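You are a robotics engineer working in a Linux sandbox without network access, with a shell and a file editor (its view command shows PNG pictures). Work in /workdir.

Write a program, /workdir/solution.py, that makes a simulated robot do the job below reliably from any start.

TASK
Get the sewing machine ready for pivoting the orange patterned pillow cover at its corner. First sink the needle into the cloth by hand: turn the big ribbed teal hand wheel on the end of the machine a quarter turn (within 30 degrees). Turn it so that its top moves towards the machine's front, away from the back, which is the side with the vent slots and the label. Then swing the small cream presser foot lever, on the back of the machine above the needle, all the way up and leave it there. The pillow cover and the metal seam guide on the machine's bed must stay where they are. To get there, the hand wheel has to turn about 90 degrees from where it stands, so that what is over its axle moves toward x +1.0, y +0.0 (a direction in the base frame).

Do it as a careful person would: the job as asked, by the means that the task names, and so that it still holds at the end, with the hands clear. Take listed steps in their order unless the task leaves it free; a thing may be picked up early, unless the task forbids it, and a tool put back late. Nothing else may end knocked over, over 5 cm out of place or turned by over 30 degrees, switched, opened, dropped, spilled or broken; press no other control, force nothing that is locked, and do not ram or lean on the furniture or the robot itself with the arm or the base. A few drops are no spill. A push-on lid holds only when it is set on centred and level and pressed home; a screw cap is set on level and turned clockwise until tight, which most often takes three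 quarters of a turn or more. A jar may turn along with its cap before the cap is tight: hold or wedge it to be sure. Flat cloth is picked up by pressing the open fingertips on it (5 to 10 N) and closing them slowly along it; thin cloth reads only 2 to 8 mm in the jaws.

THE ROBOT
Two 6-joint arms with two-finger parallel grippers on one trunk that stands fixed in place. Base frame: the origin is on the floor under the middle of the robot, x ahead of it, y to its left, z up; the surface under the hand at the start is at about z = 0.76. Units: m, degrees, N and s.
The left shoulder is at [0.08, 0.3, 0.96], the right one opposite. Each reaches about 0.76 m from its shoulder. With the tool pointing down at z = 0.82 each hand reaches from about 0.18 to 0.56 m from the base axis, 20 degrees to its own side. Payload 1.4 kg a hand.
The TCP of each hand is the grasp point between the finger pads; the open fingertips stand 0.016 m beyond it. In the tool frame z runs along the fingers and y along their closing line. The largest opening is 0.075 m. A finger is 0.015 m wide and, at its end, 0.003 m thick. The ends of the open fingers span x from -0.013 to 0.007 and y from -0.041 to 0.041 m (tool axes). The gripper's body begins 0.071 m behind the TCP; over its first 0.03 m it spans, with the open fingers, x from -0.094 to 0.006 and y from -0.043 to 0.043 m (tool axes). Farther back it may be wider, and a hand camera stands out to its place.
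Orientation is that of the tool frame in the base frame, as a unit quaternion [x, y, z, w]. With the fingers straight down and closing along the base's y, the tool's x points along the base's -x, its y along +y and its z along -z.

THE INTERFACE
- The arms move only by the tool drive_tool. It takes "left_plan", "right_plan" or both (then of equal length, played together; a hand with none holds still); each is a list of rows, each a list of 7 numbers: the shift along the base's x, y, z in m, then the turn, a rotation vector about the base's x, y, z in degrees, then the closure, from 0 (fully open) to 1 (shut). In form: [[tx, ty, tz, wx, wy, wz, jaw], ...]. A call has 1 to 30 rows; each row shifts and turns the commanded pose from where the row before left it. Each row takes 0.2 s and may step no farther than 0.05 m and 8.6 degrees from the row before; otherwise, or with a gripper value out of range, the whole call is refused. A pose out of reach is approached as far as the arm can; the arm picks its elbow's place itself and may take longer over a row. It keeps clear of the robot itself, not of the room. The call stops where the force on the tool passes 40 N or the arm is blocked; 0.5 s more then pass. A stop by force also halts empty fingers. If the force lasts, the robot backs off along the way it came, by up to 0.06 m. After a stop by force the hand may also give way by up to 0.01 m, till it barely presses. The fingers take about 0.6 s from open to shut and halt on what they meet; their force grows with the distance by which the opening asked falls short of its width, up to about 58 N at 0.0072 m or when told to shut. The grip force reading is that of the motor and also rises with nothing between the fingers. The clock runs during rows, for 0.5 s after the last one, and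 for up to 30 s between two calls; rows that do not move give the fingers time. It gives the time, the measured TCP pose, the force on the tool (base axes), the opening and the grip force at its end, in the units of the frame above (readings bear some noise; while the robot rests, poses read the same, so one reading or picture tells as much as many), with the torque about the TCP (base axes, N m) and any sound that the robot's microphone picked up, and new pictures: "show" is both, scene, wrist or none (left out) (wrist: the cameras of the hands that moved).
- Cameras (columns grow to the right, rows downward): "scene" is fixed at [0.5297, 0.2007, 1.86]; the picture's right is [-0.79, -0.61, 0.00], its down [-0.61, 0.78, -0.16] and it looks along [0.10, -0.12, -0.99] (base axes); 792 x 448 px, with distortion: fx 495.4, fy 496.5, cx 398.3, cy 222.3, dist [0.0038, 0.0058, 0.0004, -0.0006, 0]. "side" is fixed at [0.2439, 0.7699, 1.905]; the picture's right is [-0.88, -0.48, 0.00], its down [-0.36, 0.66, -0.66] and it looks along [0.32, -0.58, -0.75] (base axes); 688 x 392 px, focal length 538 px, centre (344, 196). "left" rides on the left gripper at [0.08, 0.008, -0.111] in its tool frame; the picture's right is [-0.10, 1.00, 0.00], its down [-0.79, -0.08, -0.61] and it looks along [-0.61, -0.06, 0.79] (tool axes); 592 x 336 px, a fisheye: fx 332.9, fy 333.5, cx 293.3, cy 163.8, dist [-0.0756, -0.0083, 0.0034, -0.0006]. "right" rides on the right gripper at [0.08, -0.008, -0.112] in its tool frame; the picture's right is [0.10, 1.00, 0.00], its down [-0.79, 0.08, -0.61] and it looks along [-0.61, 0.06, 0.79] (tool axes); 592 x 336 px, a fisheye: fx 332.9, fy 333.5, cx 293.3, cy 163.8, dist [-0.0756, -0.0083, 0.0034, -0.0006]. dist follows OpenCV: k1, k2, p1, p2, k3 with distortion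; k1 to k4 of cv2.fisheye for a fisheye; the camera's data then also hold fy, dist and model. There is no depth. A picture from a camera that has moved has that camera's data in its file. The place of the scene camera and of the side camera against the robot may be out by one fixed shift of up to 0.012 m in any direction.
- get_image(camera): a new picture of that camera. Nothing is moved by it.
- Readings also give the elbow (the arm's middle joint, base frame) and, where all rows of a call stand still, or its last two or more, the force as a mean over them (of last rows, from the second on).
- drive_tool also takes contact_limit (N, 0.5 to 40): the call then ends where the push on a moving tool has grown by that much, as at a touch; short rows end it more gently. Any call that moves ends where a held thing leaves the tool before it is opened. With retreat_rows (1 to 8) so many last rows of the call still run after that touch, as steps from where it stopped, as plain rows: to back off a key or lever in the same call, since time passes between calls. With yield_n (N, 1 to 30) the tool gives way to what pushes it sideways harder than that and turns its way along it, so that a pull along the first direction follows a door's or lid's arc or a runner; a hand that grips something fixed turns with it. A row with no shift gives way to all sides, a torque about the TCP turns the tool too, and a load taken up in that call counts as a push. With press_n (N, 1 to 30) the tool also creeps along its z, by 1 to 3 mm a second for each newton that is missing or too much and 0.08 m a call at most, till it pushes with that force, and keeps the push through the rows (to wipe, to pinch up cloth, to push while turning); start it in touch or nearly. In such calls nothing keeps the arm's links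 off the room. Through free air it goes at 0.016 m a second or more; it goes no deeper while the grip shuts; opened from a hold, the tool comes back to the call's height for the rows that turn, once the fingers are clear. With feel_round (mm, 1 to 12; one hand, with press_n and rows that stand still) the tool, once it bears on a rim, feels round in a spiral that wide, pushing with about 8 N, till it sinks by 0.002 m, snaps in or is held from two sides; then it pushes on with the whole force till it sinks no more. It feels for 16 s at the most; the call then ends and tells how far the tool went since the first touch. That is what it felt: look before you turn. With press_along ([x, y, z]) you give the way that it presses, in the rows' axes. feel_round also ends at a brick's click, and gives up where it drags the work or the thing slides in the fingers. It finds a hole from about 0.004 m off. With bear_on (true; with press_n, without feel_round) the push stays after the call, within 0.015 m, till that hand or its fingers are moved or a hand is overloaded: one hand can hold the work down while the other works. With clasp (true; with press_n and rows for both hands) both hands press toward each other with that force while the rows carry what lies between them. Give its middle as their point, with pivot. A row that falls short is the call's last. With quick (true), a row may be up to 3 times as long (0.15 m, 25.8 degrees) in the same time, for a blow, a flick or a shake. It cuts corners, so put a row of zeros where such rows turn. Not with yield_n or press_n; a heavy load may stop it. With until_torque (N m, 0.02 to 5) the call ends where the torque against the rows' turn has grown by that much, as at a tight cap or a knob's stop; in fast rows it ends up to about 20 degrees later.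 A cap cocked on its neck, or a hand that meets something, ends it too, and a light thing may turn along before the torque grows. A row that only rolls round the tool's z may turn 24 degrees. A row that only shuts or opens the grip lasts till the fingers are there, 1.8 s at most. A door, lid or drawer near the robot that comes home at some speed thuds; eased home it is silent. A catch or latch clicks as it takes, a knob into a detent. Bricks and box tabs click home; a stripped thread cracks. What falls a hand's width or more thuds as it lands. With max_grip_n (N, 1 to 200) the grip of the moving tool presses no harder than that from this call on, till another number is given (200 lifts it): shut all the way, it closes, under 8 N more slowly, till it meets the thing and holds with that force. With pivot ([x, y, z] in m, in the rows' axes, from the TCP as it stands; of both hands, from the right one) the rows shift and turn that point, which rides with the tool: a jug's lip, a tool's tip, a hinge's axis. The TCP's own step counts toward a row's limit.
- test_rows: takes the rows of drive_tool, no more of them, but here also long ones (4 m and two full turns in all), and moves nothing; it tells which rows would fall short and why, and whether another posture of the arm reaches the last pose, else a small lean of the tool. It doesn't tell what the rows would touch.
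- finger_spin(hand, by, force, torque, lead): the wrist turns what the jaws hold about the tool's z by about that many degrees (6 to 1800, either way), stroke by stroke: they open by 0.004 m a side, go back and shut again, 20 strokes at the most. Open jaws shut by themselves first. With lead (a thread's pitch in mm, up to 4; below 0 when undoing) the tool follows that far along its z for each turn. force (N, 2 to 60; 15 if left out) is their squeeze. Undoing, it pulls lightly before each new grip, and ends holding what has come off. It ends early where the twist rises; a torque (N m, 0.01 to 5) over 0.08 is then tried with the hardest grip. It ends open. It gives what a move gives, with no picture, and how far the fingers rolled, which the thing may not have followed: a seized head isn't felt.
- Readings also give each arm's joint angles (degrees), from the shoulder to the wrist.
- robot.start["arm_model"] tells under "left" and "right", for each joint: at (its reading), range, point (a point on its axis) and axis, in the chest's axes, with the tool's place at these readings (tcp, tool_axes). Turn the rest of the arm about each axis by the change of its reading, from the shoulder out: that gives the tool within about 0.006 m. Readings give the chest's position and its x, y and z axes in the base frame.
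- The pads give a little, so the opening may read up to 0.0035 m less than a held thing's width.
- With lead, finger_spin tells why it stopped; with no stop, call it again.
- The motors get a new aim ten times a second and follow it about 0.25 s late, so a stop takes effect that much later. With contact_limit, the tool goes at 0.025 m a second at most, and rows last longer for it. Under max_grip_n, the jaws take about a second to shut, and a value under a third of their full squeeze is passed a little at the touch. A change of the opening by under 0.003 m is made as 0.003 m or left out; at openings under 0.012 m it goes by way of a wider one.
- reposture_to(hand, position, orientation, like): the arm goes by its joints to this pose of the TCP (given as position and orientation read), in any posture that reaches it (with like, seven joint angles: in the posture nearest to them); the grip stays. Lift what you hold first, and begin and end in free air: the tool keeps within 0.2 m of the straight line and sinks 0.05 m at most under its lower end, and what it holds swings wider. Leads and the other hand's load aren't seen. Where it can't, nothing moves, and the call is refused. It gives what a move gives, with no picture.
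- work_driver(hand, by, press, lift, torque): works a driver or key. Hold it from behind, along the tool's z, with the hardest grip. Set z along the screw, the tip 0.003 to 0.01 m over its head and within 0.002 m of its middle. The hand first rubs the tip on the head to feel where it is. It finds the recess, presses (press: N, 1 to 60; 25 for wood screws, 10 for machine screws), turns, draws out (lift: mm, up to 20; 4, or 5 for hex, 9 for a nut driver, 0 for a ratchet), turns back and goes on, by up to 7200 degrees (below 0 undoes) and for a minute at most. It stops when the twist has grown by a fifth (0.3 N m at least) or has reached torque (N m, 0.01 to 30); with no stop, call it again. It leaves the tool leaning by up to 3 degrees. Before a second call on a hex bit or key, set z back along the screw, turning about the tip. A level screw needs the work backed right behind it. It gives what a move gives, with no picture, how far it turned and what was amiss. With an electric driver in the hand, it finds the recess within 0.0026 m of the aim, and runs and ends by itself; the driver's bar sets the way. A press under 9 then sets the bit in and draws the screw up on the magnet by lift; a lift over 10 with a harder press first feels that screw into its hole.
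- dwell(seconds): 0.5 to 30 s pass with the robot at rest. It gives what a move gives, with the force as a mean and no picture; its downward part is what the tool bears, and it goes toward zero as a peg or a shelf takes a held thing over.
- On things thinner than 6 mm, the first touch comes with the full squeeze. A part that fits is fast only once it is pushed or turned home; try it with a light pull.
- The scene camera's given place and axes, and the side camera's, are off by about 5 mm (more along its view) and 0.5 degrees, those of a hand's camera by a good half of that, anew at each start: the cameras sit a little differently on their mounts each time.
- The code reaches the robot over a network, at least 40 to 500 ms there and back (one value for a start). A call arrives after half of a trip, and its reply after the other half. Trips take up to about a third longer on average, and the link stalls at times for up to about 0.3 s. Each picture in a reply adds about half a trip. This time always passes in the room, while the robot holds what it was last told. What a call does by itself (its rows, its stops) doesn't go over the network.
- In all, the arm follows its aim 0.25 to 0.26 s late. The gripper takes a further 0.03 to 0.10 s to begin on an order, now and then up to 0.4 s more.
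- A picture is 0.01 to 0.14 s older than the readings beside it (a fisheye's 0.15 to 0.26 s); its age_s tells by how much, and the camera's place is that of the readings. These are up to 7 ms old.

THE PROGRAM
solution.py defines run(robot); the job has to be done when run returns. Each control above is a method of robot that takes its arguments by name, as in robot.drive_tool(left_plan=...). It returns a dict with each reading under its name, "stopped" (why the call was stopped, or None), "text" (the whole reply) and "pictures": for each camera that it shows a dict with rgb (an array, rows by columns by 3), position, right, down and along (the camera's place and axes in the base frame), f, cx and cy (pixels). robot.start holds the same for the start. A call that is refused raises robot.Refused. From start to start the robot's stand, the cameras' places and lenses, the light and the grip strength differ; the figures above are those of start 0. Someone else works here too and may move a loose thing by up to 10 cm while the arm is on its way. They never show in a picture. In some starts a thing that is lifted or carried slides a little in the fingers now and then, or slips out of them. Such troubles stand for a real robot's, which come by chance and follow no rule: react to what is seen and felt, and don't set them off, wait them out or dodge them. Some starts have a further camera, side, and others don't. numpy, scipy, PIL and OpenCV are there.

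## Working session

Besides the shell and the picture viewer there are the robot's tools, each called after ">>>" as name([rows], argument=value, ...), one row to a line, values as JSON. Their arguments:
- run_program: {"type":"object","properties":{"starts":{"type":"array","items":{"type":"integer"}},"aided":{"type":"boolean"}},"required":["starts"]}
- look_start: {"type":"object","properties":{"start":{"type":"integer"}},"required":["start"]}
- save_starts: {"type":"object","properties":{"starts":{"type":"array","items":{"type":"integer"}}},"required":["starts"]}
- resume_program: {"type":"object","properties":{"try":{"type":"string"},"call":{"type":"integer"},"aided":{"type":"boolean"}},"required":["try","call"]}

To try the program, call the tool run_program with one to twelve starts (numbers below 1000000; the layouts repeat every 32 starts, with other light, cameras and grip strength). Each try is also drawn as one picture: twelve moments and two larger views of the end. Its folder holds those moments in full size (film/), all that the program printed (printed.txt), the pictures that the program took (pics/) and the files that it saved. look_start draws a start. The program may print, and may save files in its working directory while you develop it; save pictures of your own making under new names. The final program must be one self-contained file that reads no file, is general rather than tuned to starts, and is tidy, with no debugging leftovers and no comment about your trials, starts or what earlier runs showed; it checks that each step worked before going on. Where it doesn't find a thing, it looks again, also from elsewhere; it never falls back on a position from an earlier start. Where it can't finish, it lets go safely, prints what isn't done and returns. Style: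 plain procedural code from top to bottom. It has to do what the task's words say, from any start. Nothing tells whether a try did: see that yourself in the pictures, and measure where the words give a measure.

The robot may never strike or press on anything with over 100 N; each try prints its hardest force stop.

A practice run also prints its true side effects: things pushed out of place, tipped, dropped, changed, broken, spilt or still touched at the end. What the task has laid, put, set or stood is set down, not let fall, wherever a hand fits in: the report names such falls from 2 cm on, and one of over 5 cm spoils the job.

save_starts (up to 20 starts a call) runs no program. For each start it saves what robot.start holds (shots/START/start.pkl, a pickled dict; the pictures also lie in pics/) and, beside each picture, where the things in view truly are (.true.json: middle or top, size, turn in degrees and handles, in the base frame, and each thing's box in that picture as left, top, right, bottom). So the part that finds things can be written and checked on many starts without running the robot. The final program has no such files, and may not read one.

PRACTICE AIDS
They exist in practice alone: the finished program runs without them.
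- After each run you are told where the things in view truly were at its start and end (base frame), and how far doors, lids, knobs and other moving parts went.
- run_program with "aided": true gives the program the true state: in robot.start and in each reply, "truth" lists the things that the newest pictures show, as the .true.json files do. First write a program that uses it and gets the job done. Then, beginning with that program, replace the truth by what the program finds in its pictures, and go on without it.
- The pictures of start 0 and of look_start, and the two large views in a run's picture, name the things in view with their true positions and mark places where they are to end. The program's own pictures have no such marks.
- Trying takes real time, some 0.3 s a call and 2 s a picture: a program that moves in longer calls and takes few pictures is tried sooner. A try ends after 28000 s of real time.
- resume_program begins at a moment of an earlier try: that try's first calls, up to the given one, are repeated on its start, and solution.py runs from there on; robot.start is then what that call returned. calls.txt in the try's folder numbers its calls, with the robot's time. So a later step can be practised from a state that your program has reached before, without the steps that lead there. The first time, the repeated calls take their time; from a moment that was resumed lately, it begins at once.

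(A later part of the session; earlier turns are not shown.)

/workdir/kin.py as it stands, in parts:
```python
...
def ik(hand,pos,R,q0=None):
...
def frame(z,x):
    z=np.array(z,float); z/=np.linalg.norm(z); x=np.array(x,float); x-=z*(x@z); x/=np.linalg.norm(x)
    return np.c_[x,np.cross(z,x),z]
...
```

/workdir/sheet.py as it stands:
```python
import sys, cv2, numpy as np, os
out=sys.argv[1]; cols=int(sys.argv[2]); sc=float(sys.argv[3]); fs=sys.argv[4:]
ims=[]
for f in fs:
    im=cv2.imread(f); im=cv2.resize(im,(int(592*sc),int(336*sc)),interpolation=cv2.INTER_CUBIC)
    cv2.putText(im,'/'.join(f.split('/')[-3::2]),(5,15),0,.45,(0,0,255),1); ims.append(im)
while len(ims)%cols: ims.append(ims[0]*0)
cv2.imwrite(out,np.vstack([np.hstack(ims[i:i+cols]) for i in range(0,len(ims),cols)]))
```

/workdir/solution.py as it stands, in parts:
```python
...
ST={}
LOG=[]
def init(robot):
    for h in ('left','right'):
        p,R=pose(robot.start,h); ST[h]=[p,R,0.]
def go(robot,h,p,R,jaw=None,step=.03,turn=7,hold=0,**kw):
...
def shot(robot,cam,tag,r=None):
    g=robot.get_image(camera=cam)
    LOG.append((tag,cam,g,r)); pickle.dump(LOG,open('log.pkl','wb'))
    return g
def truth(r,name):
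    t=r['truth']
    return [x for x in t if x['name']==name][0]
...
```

View /workdir/pics/a.png

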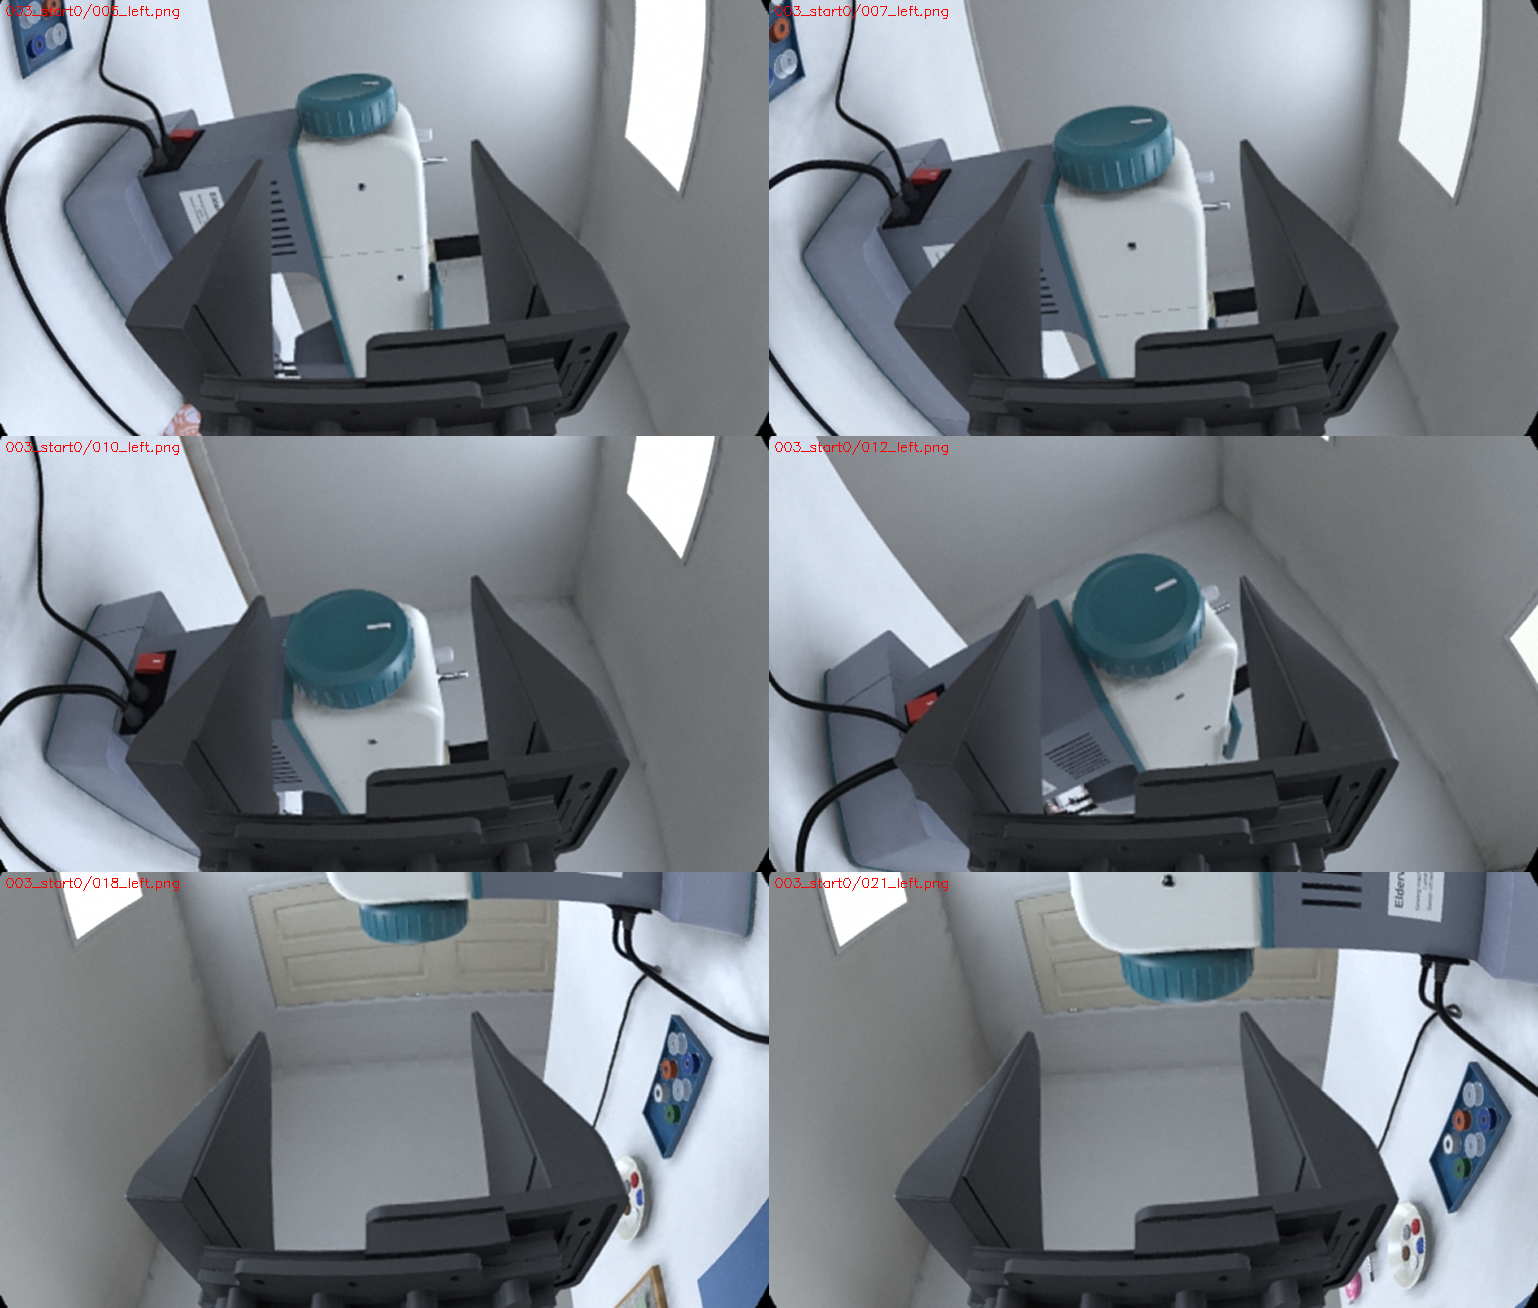

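View /workdir/pics/b.png

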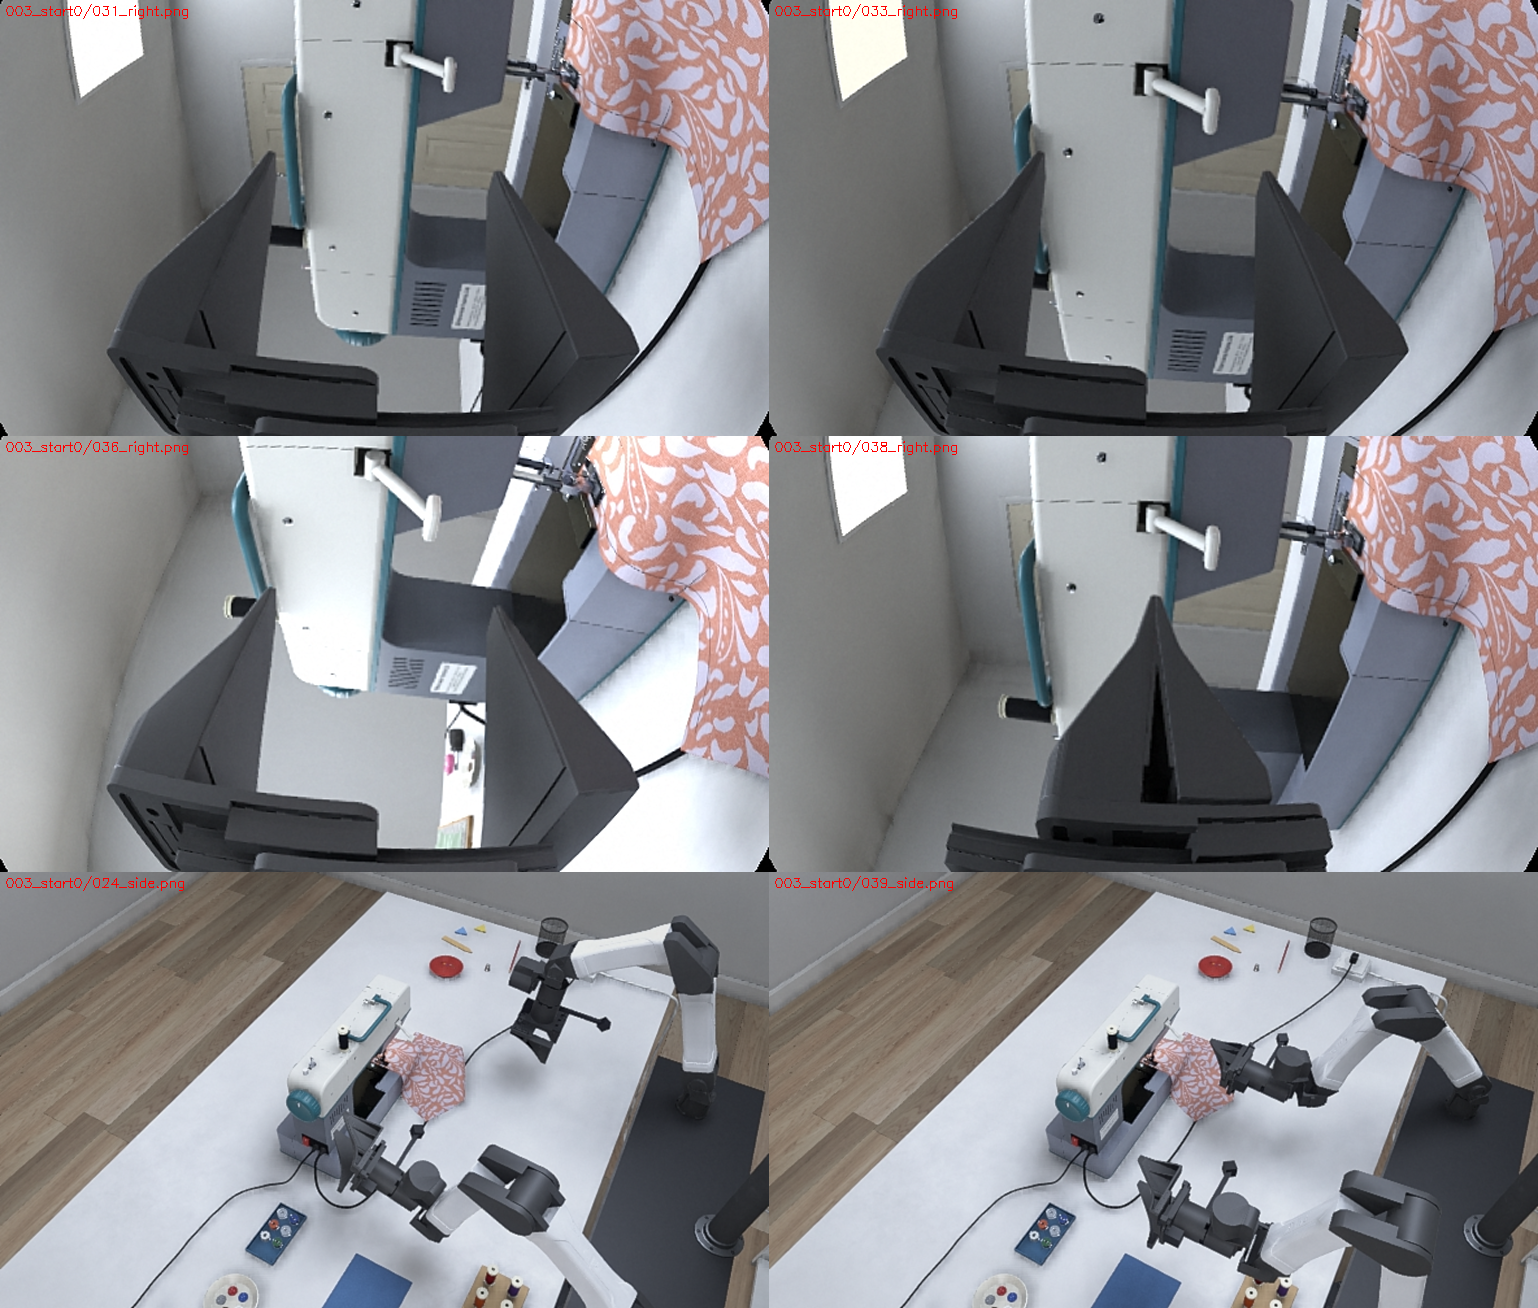

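```bash
cd /workdir; cat > vis.py <<'E'
import numpy as np, cv2, pickle, json
from scipy.spatial.transform import Rotation as Ro
from scipy.optimize import least_squares
from scipy import ndimage as ndi
np.set_printoptions(precision=4,suppress=True,linewidth=160)
def axes(c): return np.array([c['right'],c['down'],c['along']],float)
def Kmat(c): return np.array([[c['f'],0,c['cx']],[0,c.get('fy',c['f']),c['cy']],[0,0,1.]])
def proj(c,P):
    X=(np.atleast_2d(P)-c['position'])@axes(c).T
    d=np.array(c.get('dist',np.zeros(5)),float)
    if c.get('model')=='fisheye':
        r=np.hypot(X[:,0],X[:,1])+1e-12; th=np.arctan2(r,X[:,2]); t2=th*th
        s=th*(1+t2*(d[0]+t2*(d[1]+t2*(d[2]+t2*d[3]))))/r
        return np.c_[X[:,0]*s*c['f']+c['cx'],X[:,1]*s*c.get('fy',c['f'])+c['cy']]
    return cv2.projectPoints(X,np.zeros(3),np.zeros(3),Kmat(c),d)[0][:,0]
def ray(c,uv):
    uv=np.array(uv,float).reshape(-1,1,2); d=np.array(c.get('dist',np.zeros(5)),float)
    n=(cv2.fisheye.undistortPoints(uv,Kmat(c),d) if c.get('model')=='fisheye' else cv2.undistortPoints(uv,Kmat(c),d))[:,0]
    v=np.c_[n,np.ones(len(n))]@axes(c)
    return v/np.linalg.norm(v,axis=1)[:,None]
def load(path):
    c=json.load(open(path.replace('.png','.json')))
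    c={k:(np.array(v) if isinstance(v,list) else v) for k,v in c.items()}
    c['rgb']=cv2.imread(path)[:,:,::-1].copy(); return c
E
cat > t1.py <<'E'
from vis import *
log=pickle.load(open('runs/003_start0/log.pkl','rb'))
W=np.array([.742,.21,1.006])
ims=[]
for tag,cam,g,r in log:
    if tag[0] not in 'ab': continue
    c=g['pictures'][cam]
    Rt=Ro.from_quat(r['left_orientation']).as_matrix(); p=np.array(r['left_position'])
    print(tag,Rt.T@(c['position']-p),(axes(c)@Rt).ravel(), c['age_s'])
    s=3
    im=cv2.resize(c['rgb'][:,:,::-1],None,fx=s,fy=s,interpolation=cv2.INTER_CUBIC)
    a=np.linspace(0,2*np.pi,60)
    for y in(-.011,.011):
        uv=proj(c,W+np.c_[.036*np.cos(a),y+0*a,.036*np.sin(a)])
        cv2.polylines(im,[np.int32((uv+.5)*s)],True,(0,0,255),1)
    u=(proj(c,W)[0]*s).astype(int)
    ims.append(cv2.getRectSubPix(im,(480,480),(float(u[0]),float(u[1]))))
ims.append(ims[0]*0)
cv2.imwrite('pics/a.png',np.vstack([np.hstack(ims[:4]),np.hstack(ims[4:8])]))
E
python3 t1.py
```

```text
a0 [ 0.0806  0.0071 -0.1117] [-0.098   0.9952  0.0016 -0.7871 -0.0766 -0.6121 -0.6089 -0.0612  0.7909] 0.255
a1 [ 0.0801  0.0071 -0.1121] [-0.0978  0.9953  0.0012 -0.7865 -0.0765 -0.6129 -0.6099 -0.0609  0.7902] 0.246
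a2 [ 0.0803  0.0064 -0.1119] [-0.0974  0.9953 -0.0001 -0.7872 -0.077  -0.6119 -0.6091 -0.0596  0.791 ] 0.238
a3 [ 0.0801  0.0064 -0.1123] [-0.0974  0.9953 -0.0009 -0.7862 -0.0775 -0.6131 -0.6101 -0.059   0.7901] 0.263
b0 [ 0.0798  0.0088 -0.1114] [-0.0976  0.9952 -0.0002 -0.7872 -0.0772 -0.6118 -0.609  -0.0595  0.791 ] 0.241
b1 [ 0.0798  0.0089 -0.1116] [-0.0969  0.9953  0.0001 -0.7875 -0.0767 -0.6115 -0.6087 -0.0593  0.7912] 0.255
b2 [ 0.0794  0.0089 -0.1119] [-0.0978  0.9952 -0.0025 -0.7881 -0.079  -0.6104 -0.6078 -0.0577  0.792 ] 0.236
```

View /workdir/pics/a.png

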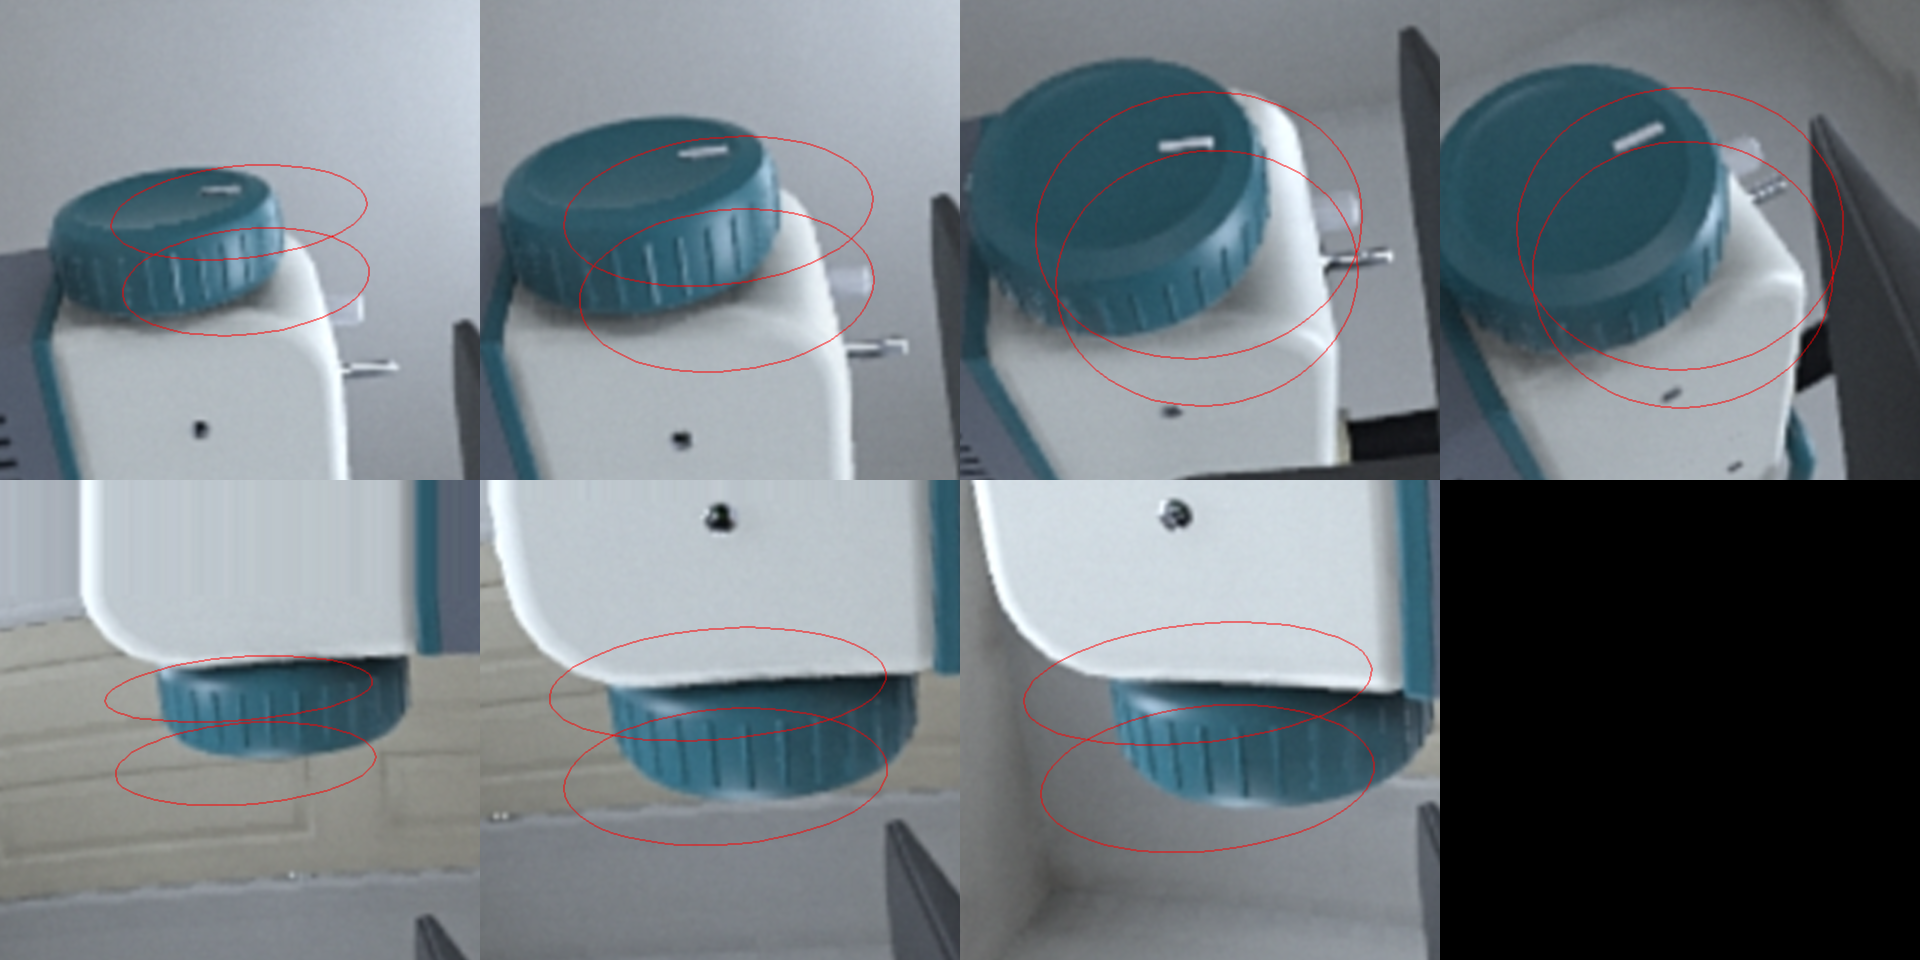

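```bash
cd /workdir; cat > t2.py <<'E'
from vis import *
log=pickle.load(open('runs/003_start0/log.pkl','rb'))
ims=[]
for want in ('b0',):
  for tag,cam,g,r in log:
    if tag!=want: continue
    c=dict(g['pictures'][cam])
    Rt=Ro.from_quat(r[cam+'_orientation']).as_matrix(); p=np.array(r[cam+'_position'])
    c['position']=np.array([.08,.008,-.1115]); A=axes(c)@Rt; c['right'],c['down'],c['along']=A
    for y in (-.0375,.0375):
        xs=np.arange(-.11,.03,.0002); zs=np.arange(.03,-.1,-.0002)
        X,Z=np.meshgrid(xs,zs)
        uv=proj(c,np.c_[X.ravel(),y+0*X.ravel(),Z.ravel()]).astype(np.float32)
        im=cv2.remap(np.ascontiguousarray(c['rgb'][:,:,::-1]),uv[:,0].reshape(X.shape),uv[:,1].reshape(X.shape),cv2.INTER_CUBIC)
        im=np.uint8(255*(im/255)**.6)
        for x in np.arange(-.1,.03,.01): cv2.line(im,(int((x+.11)/.0002),0),(int((x+.11)/.0002),650),(0,0,255) if abs(x)<1e-6 else (0,200,0),1)
        for z in np.arange(-.09,.03,.01): cv2.line(im,(0,int((.03-z)/.0002)),(700,int((.03-z)/.0002)),(0,0,255) if abs(z)<1e-6 else (0,200,0),1)
        ims.append(im)
a=np.hstack(ims)
s=cv2.imread('runs/003_start0/pics/040_scene.png')[100:448,330:680]
s=cv2.resize(np.uint8(255*(s/255)**.6),(700,a.shape[0]),interpolation=cv2.INTER_CUBIC)
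cv2.imwrite('pics/a.png',np.hstack([a,s]))
E
python3 t2.py
cat > t3.py <<'E'
from kin import *
np.set_printoptions(precision=1,suppress=True,linewidth=150)
def aim(pitch,yaw,side):
    R=frame([1,0,0],side)
    return Ro.from_euler('y',pitch,degrees=True).as_matrix()@Ro.from_euler('z',yaw,degrees=True).as_matrix()@R
for W in ([.742,.22,1.006],[.692,.17,1.006],[.742,.17,1.006]):
  for yaw in (-40,-50,-60):
    print(W,yaw)
    for pitch in (-40,-30,-15,0,15,25,35):
        q,e,er=ik('left',np.array(W),aim(pitch,yaw,[0,1,0]),[0,50,0,80,-40,50,-90])
        print('   ',pitch,q,'%.1f %.1f'%(e,er))
E
python3 t3.py
```

```text
[0.742, 0.22, 1.006] -40
    -40 [  0.7  86.2   0.   45.7 -81.5  50.5 -90.6] 0.0 0.0
    -30 [  0.7  74.1   0.   63.7 -77.4  50.6 -90.5] 0.0 0.0
    -15 [  0.7  61.1   0.   76.7 -62.6  50.7 -90.2] 0.0 0.0
    0 [  0.7  52.2   0.   79.  -41.1  50.7 -90. ] 0.0 0.0
    15 [  0.7  48.5   0.   71.3 -14.9  50.7 -89.8] 0.0 0.0
    25 [  0.7  50.3   0.   59.4   5.1  50.7 -89.6] 0.0 0.0
    35 [  0.7  58.3   0.   36.8  29.7  50.6 -89.5] 0.0 0.0
[0.742, 0.22, 1.006] -50
    -40 [ -1.9  90.5   0.   34.3 -76.4  38.6 -88. ] 0.0 0.0
    -30 [ -2.   76.8   0.   56.1 -74.1  38.3 -88.4] 0.0 0.0
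    -15 [ -2.   63.9   0.   70.  -59.5  38.1 -89.2] 0.0 0.0
    0 [ -2.   55.6   0.   72.4 -37.9  38.  -90. ] 0.0 0.0
    15 [ -2.   52.6   0.   64.4 -11.4  38.1 -90.8] 0.0 0.0
    25 [ -2.   55.1   0.   51.6   9.3  38.2 -91.4] 0.0 0.0
    35 [ -1.9  70.7   0.   13.8  41.7  38.5 -91.7] 0.1 0.1
[0.742, 0.22, 1.006] -60
    -40 [ -4.   98.7   0.   13.8 -64.2  27.6 -87.1] 1.3 1.6
    -30 [ -4.2  82.6   0.   42.2 -68.9  26.5 -85.3] 0.0 0.0
    -15 [ -4.3  68.6   0.   59.4 -55.2  25.9 -87.5] 0.0 0.0
    0 [ -4.3  60.7   0.   62.3 -33.   25.7 -90. ] 0.0 0.0
    15 [ -4.3  59.    0.   53.1  -4.9  25.9 -92.5] 0.0 0.0
    25 [ -4.2  63.9   0.   36.2  18.5  26.2 -94. ] 0.0 0.0
    35 [ -3.9  73.1   0.   13.8  36.6  27.7 -90.1] 2.5 2.9
[0.692, 0.17, 1.006] -40
    -40 [  6.1  68.8   0.   78.3 -88.   53.8 -98.6] 5.0 5.1
    -30 [  6.5  64.5   0.   84.8 -86.9  55.7 -93.9] 0.0 0.0
    -15 [  6.7  52.5   0.   94.5 -70.7  56.5 -92.1] 0.0 0.0
    0 [  6.8  43.1   0.   96.2 -49.3  56.8 -90. ] 0.0 0.0
    15 [  6.7  38.2   0.   89.8 -24.3  56.5 -87.9] 0.0 0.0
    25 [  6.6  38.1   0.   81.   -6.2  56.  -86.6] 0.0 0.0
    35 [  6.4  41.3   0.   67.9  13.1  55.3 -85.5] 0.0 0.0
[0.692, 0.17, 1.006] -50
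    -40 [  3.2  71.4   0.   72.6 -88.   41.9 -96. ] 2.4 2.6
    -30 [  3.5  65.2   0.   81.  -84.2  43.  -92.5] 0.0 0.0
    -15 [  3.6  54.    0.   90.3 -68.2  43.4 -91.3] 0.0 0.0
    0 [  3.6  45.4   0.   91.8 -47.3  43.6 -90. ] 0.0 0.0
    15 [  3.6  41.    0.   85.8 -22.8  43.4 -88.7] 0.0 0.0
    25 [  3.5  41.1   0.   77.3  -5.1  43.2 -87.8] 0.0 0.0
    35 [  3.4  44.3   0.   64.5  14.   42.8 -87.1] 0.0 0.0
[0.692, 0.17, 1.006] -60
    -40 [  0.8  75.4   0.   63.5 -88.   30.7 -91.1] 0.0 0.0
    -30 [  0.9  67.    0.   74.5 -80.7  30.8 -90.9] 0.0 0.0
    -15 [  0.9  56.6   0.   83.6 -64.7  30.9 -90.5] 0.0 0.0
    0 [  0.9  49.    0.   85.1 -44.1  30.9 -90. ] 0.0 0.0
    15 [  0.9  45.3   0.   79.3 -20.   30.9 -89.6] 0.0 0.0
    25 [  0.9  45.7   0.   71.   -2.3  30.8 -89.3] 0.0 0.0
    35 [  0.9  49.2   0.   58.1  16.9  30.7 -89. ] 0.0 0.0
[0.742, 0.17, 1.006] -40
    -40 [  5.8  86.    0.   45.4 -78.6  54.5 -94.6] 0.0 0.0
    -30 [  5.9  74.1   0.   62.9 -74.9  55.2 -93.6] 0.0 0.0
    -15 [  6.1  61.4   0.   75.5 -60.8  55.9 -91.9] 0.0 0.0
    0 [  6.2  52.8   0.   77.7 -40.5  56.2 -90. ] 0.0 0.0
    15 [  6.1  49.3   0.   70.2 -15.6  55.9 -88.1] 0.0 0.0
    25 [  6.   50.9   0.   58.6   3.6  55.5 -86.9] 0.0 0.0
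    35 [  5.8  58.8   0.   36.3  27.4  54.9 -85.9] 0.0 0.0
[0.742, 0.17, 1.006] -50
    -40 [  3.1  88.4   0.   38.  -74.2  42.4 -92.9] 0.0 0.0
    -30 [  3.2  75.9   0.   57.2 -71.3  42.8 -92.3] 0.0 0.0
    -15 [  3.2  63.7   0.   70.  -57.7  43.1 -91.2] 0.0 0.0
    0 [  3.3  55.7   0.   72.1 -37.8  43.3 -90. ] 0.0 0.0
    15 [  3.2  52.8   0.   64.6 -13.3  43.1 -88.8] 0.0 0.0
    25 [  3.2  54.9   0.   52.7   5.9  42.9 -88. ] 0.0 0.0
    35 [  3.1  65.4   0.   25.3  32.3  42.6 -87.4] 0.0 0.0
[0.742, 0.17, 1.006] -60
    -40 [  0.8  98.6   0.   13.8 -61.   30.7 -91.4] 0.3 0.3
    -30 [  0.8  79.9   0.   46.6 -65.8  30.7 -90.8] 0.0 0.0
    -15 [  0.8  67.6   0.   60.8 -53.   30.8 -90.4] 0.0 0.0
    0 [  0.8  60.3   0.   63.1 -33.4  30.8 -90. ] 0.0 0.0
    15 [  0.8  58.4   0.   55.1  -8.8  30.8 -89.6] 0.0 0.0
    25 [  0.8  61.8   0.   41.3  11.4  30.7 -89.3] 0.0 0.0
    35 [  0.9  73.1   0.   13.8  34.   31.4 -86.5] 1.6 1.8
```

View /workdir/pics/a.png

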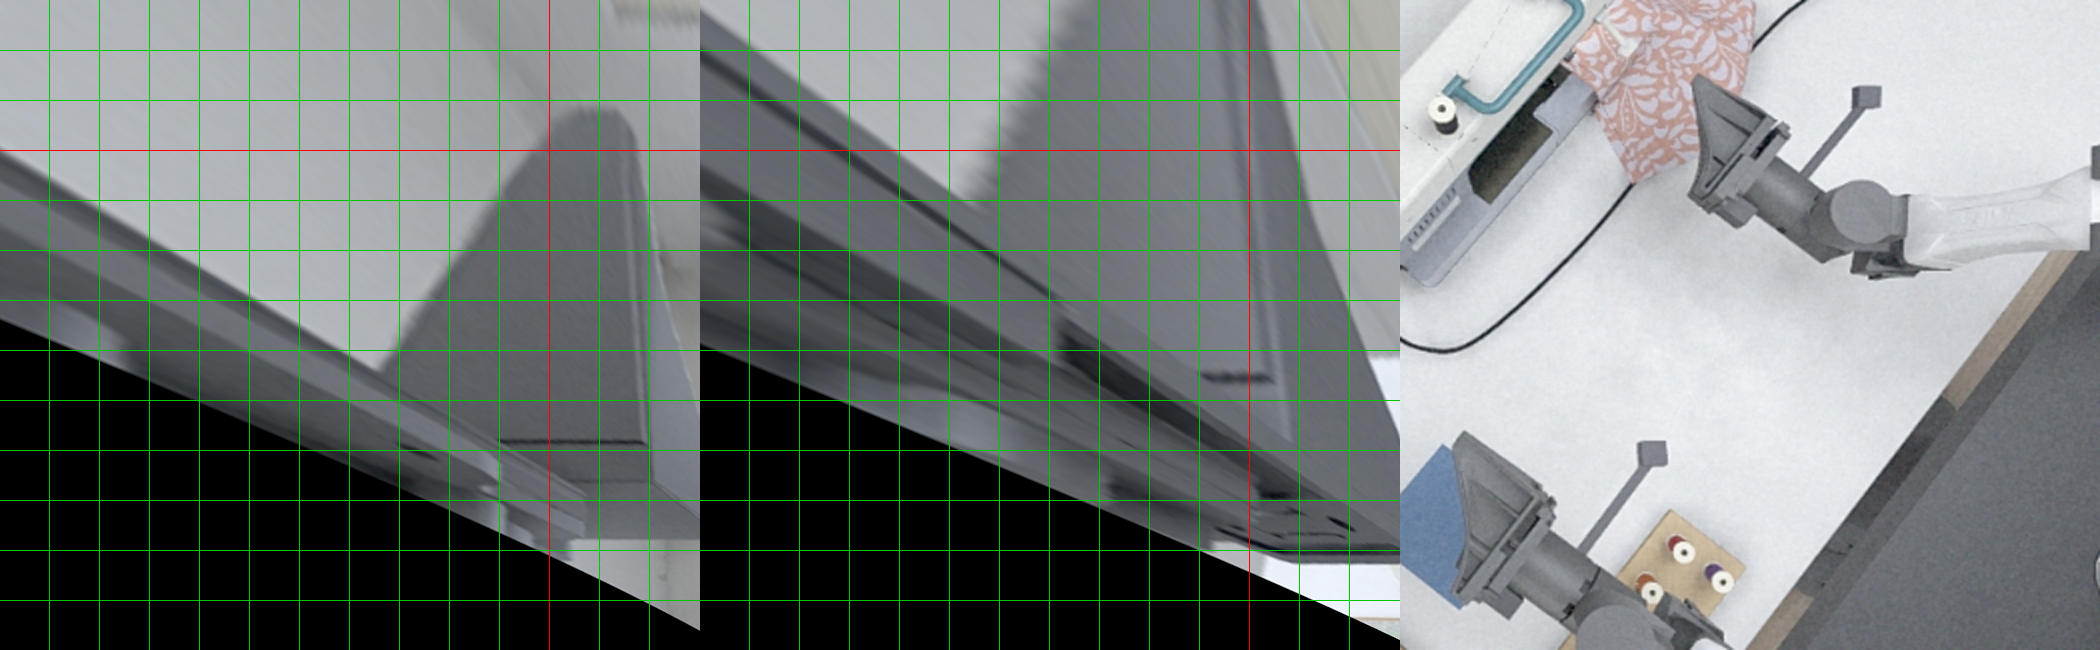

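```bash
cd /workdir; cat > t4.py <<'E'
from vis import *
rows=[]
for cam in ('left','right'):
    ims=[]
    for i in range(10):
        s=pickle.load(open(f'shots/{i}/start.pkl','rb')); c=s['pictures'][cam]
        Rt=Ro.from_quat(s[cam+'_orientation']).as_matrix(); p=np.array(s[cam+'_position'])
        if i<3: print(cam,i,Rt.T@(c['position']-p),(axes(c)@Rt).ravel(),c['f'],c['cx'],c['cy'],c['dist'])
        k=4
        im=cv2.resize(np.uint8(255*(c['rgb'][:,:,::-1]/255)**.7),None,fx=k,fy=k,interpolation=cv2.INTER_CUBIC)
        col=[]
        for y in (-.0375,.0375):
            P=np.array([[.007,y,.016],[-.005,y,.016],[.007,y,0]])
            uv=(proj(c,p+P@Rt.T)+.5)*k
            for u in uv: cv2.circle(im,tuple(np.int32(u)),2,(0,0,255),-1)
            col.append(cv2.getRectSubPix(im,(180,240),(float(uv[0,0]),float(uv[0,1]+40))))
        ims.append(np.vstack(col))
    rows.append(np.hstack(ims))
cv2.imwrite('pics/a.png',np.vstack(rows))
E
python3 t4.py; python3 sheet.py pics/b.png 3 1 shots/{1,2,3,4,5,8}/pics/000_{left,right}.png
```

```text
left 0 [ 0.0802  0.008  -0.1104] [-0.0993  0.995  -0.0013 -0.7868 -0.0793 -0.6122 -0.6093 -0.0598  0.7908] 332.9 293.3 163.8 [-0.0756 -0.0083  0.0034 -0.0006]
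left 1 [ 0.08    0.0076 -0.1111] [-0.0973  0.9953 -0.     -0.7882 -0.0771 -0.6106 -0.6076 -0.0594  0.792 ] 332.9 293.3 163.8 [-0.0756 -0.0083  0.0034 -0.0006]
left 2 [ 0.0799  0.0081 -0.1108] [-0.0966  0.9953 -0.0007 -0.7875 -0.0768 -0.6115 -0.6087 -0.0586  0.7912] 332.9 293.3 163.8 [-0.0756 -0.0083  0.0034 -0.0006]
right 0 [ 0.0819 -0.0084 -0.1115] [ 0.0952  0.9954  0.0004 -0.7865  0.0754 -0.613  -0.6102  0.0579  0.79  ] 332.9 293.3 163.8 [-0.0756 -0.0083  0.0034 -0.0006]
right 1 [ 0.079  -0.0084 -0.1114] [ 0.0982  0.9952  0.0006 -0.7875  0.0782 -0.6113 -0.6084  0.0596  0.7914] 332.9 293.3 163.8 [-0.0756 -0.0083  0.0034 -0.0006]
right 2 [ 0.0814 -0.0068 -0.1116] [ 0.0997  0.9949  0.001  -0.7878  0.0796 -0.6108 -0.6078  0.0601  0.7918] 332.9 293.3 163.8 [-0.0756 -0.0083  0.0034 -0.0006]
```

View /workdir/pics/a.png

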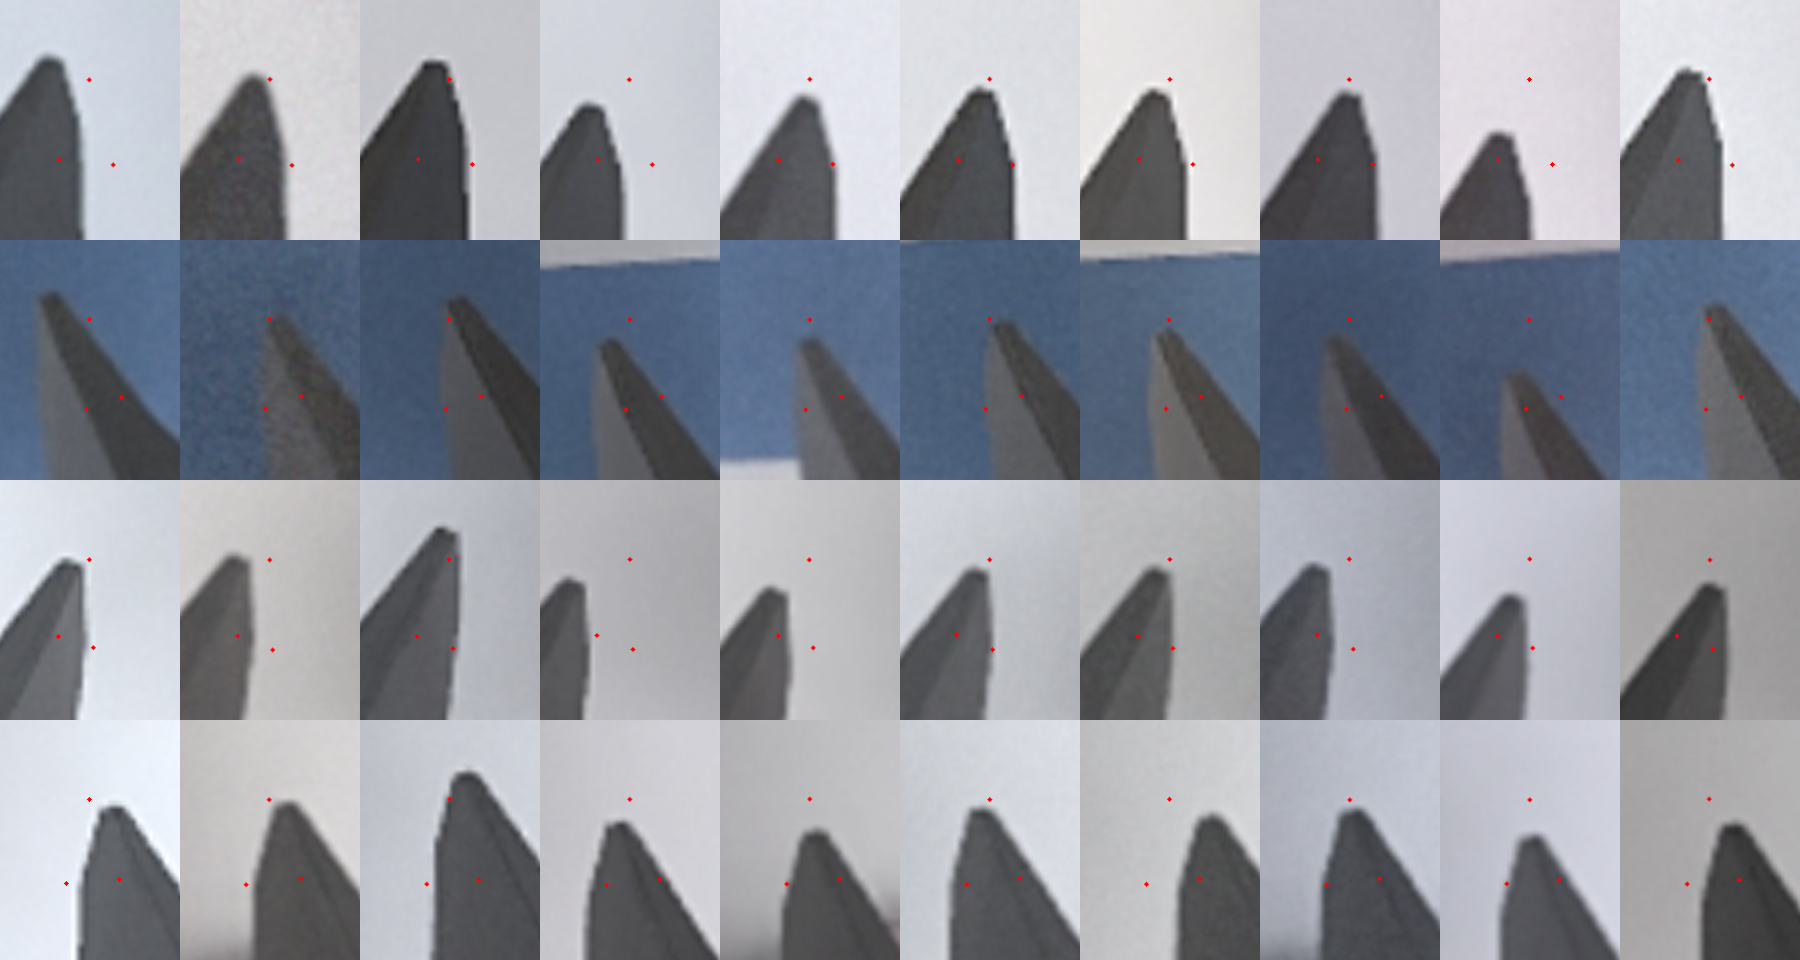

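View /workdir/pics/b.png

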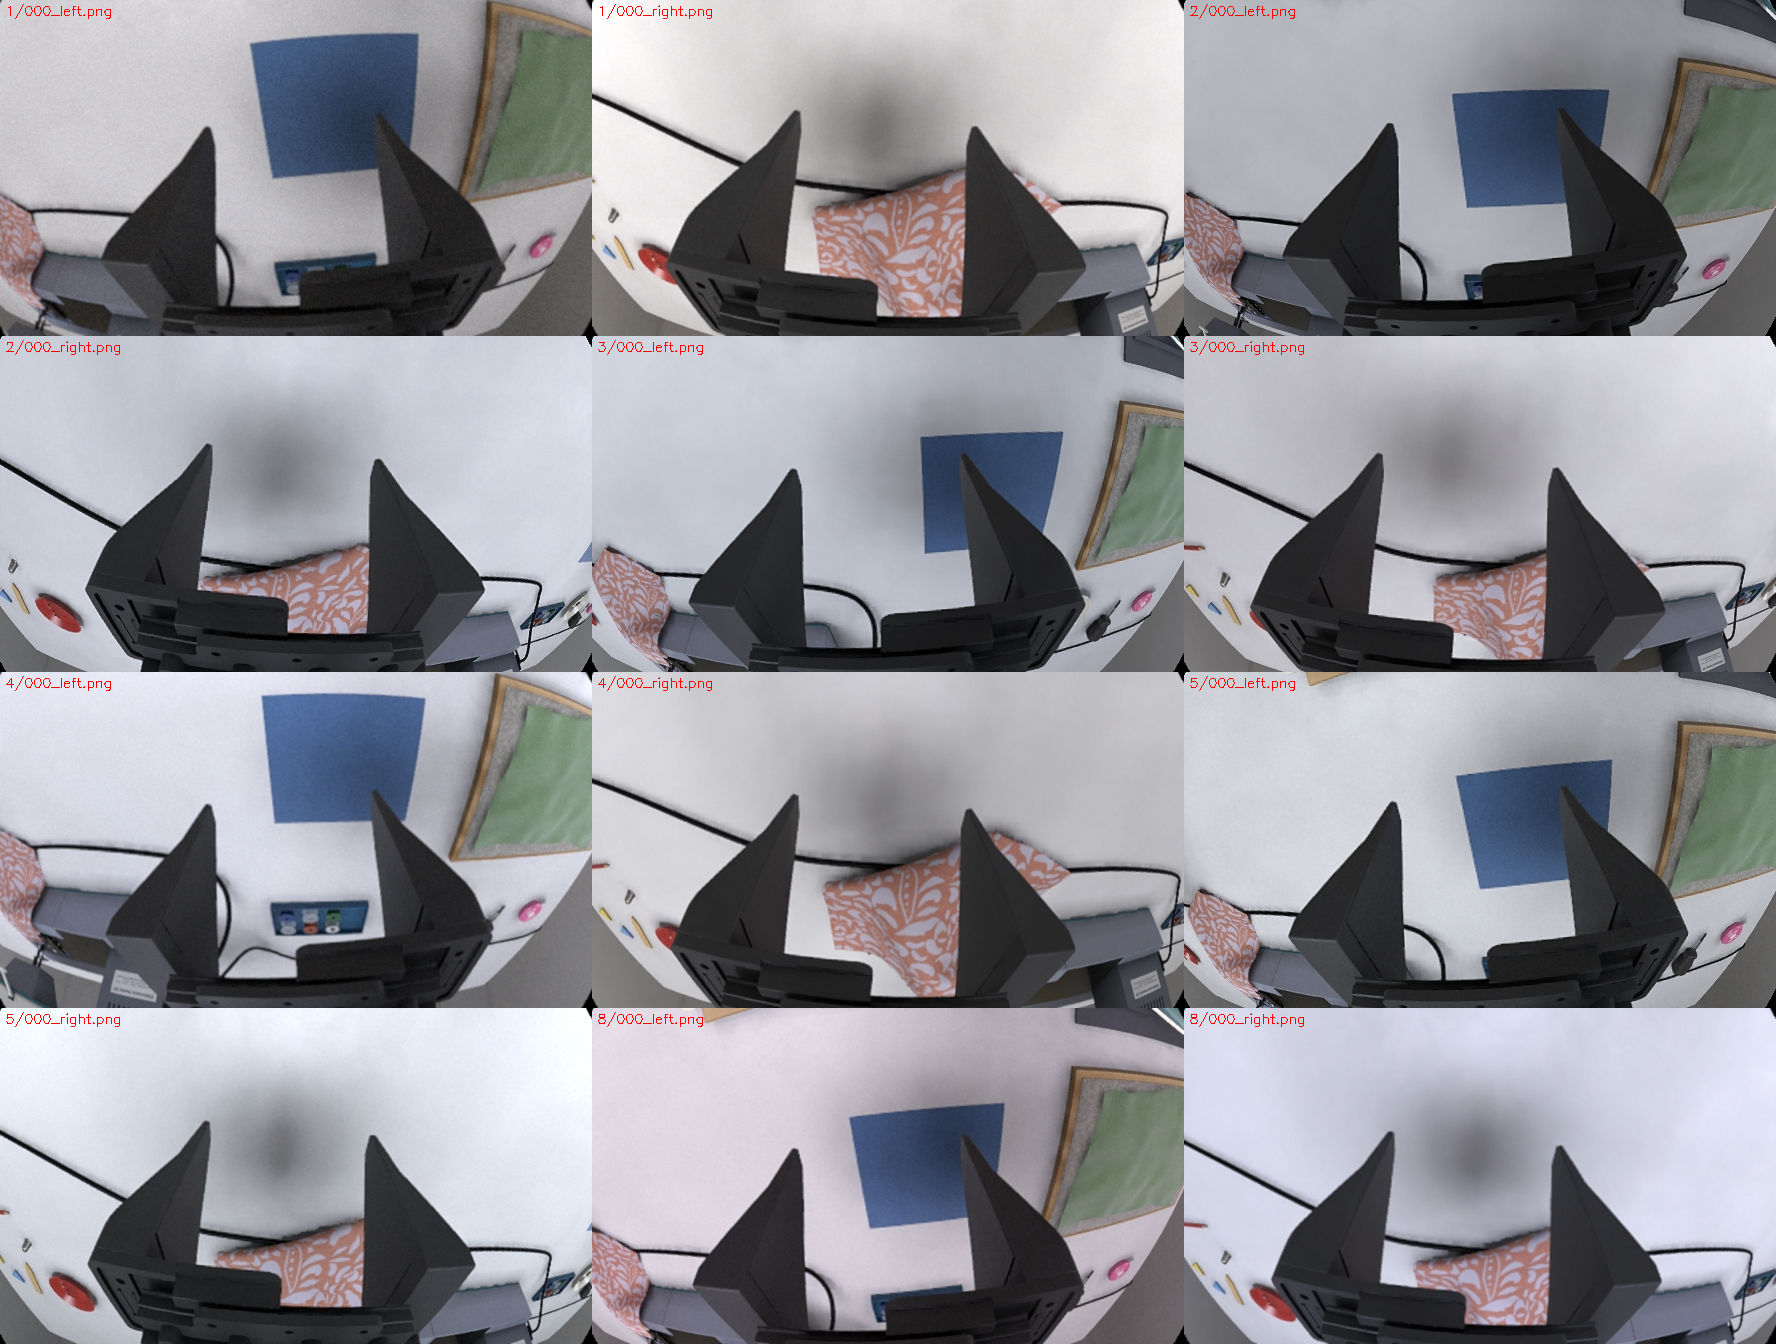

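```bash
cd /workdir; cat common.txt > solution.py; cat >> solution.py <<'E'
def run(robot):
    init(robot)
    W=np.array(truth(robot.start,'hand wheel')['pivot']); L=np.array(truth(robot.start,'presser foot lever')['pivot'])
    LOG.append(('start',None,robot.start,None))
    p,R,_=ST['left']
    go(robot,'left',p+[0.02,0,.09],R)
    for k,(off,pitch,yaw) in enumerate([([-.10,.11,0],-10,-30),([-.04,.09,0],-22,-45),([0,.06,0],-22,-45),([0,.06,0],0,-45),([0,.06,0],22,-45),([0,.06,0],-22,-45)]):
        r=go(robot,'left',W+off,aim(pitch,yaw,[0,1,0]),hold=2); g=shot(robot,'left','a%d'%k,r)
    go(robot,'left',W+[-.15,.11,0],aim(0,-30,[0,1,0]))
    p,R,_=ST['right']
    go(robot,'right',p+[0.02,0,.09],R,jaw=1)
    for k,(off,pitch,yaw) in enumerate([([-.16,-.03,-.02],0,0),([-.10,-.02,-.04],0,0),([-.085,0,-.05],0,0),([-.085,0,-.0],10,0),([-.09,-.06,-.03],0,25),([-.1,.0,-.03],0,-25)]):
        r=go(robot,'right',L+off,aim(pitch,yaw,[0,-1,0]),hold=2); g=shot(robot,'right','c%d'%k,r)
    go(robot,'right',L+[-.2,-.03,0],aim(0,0,[0,-1,0]),hold=2)
E
```

```text
(no output)
```

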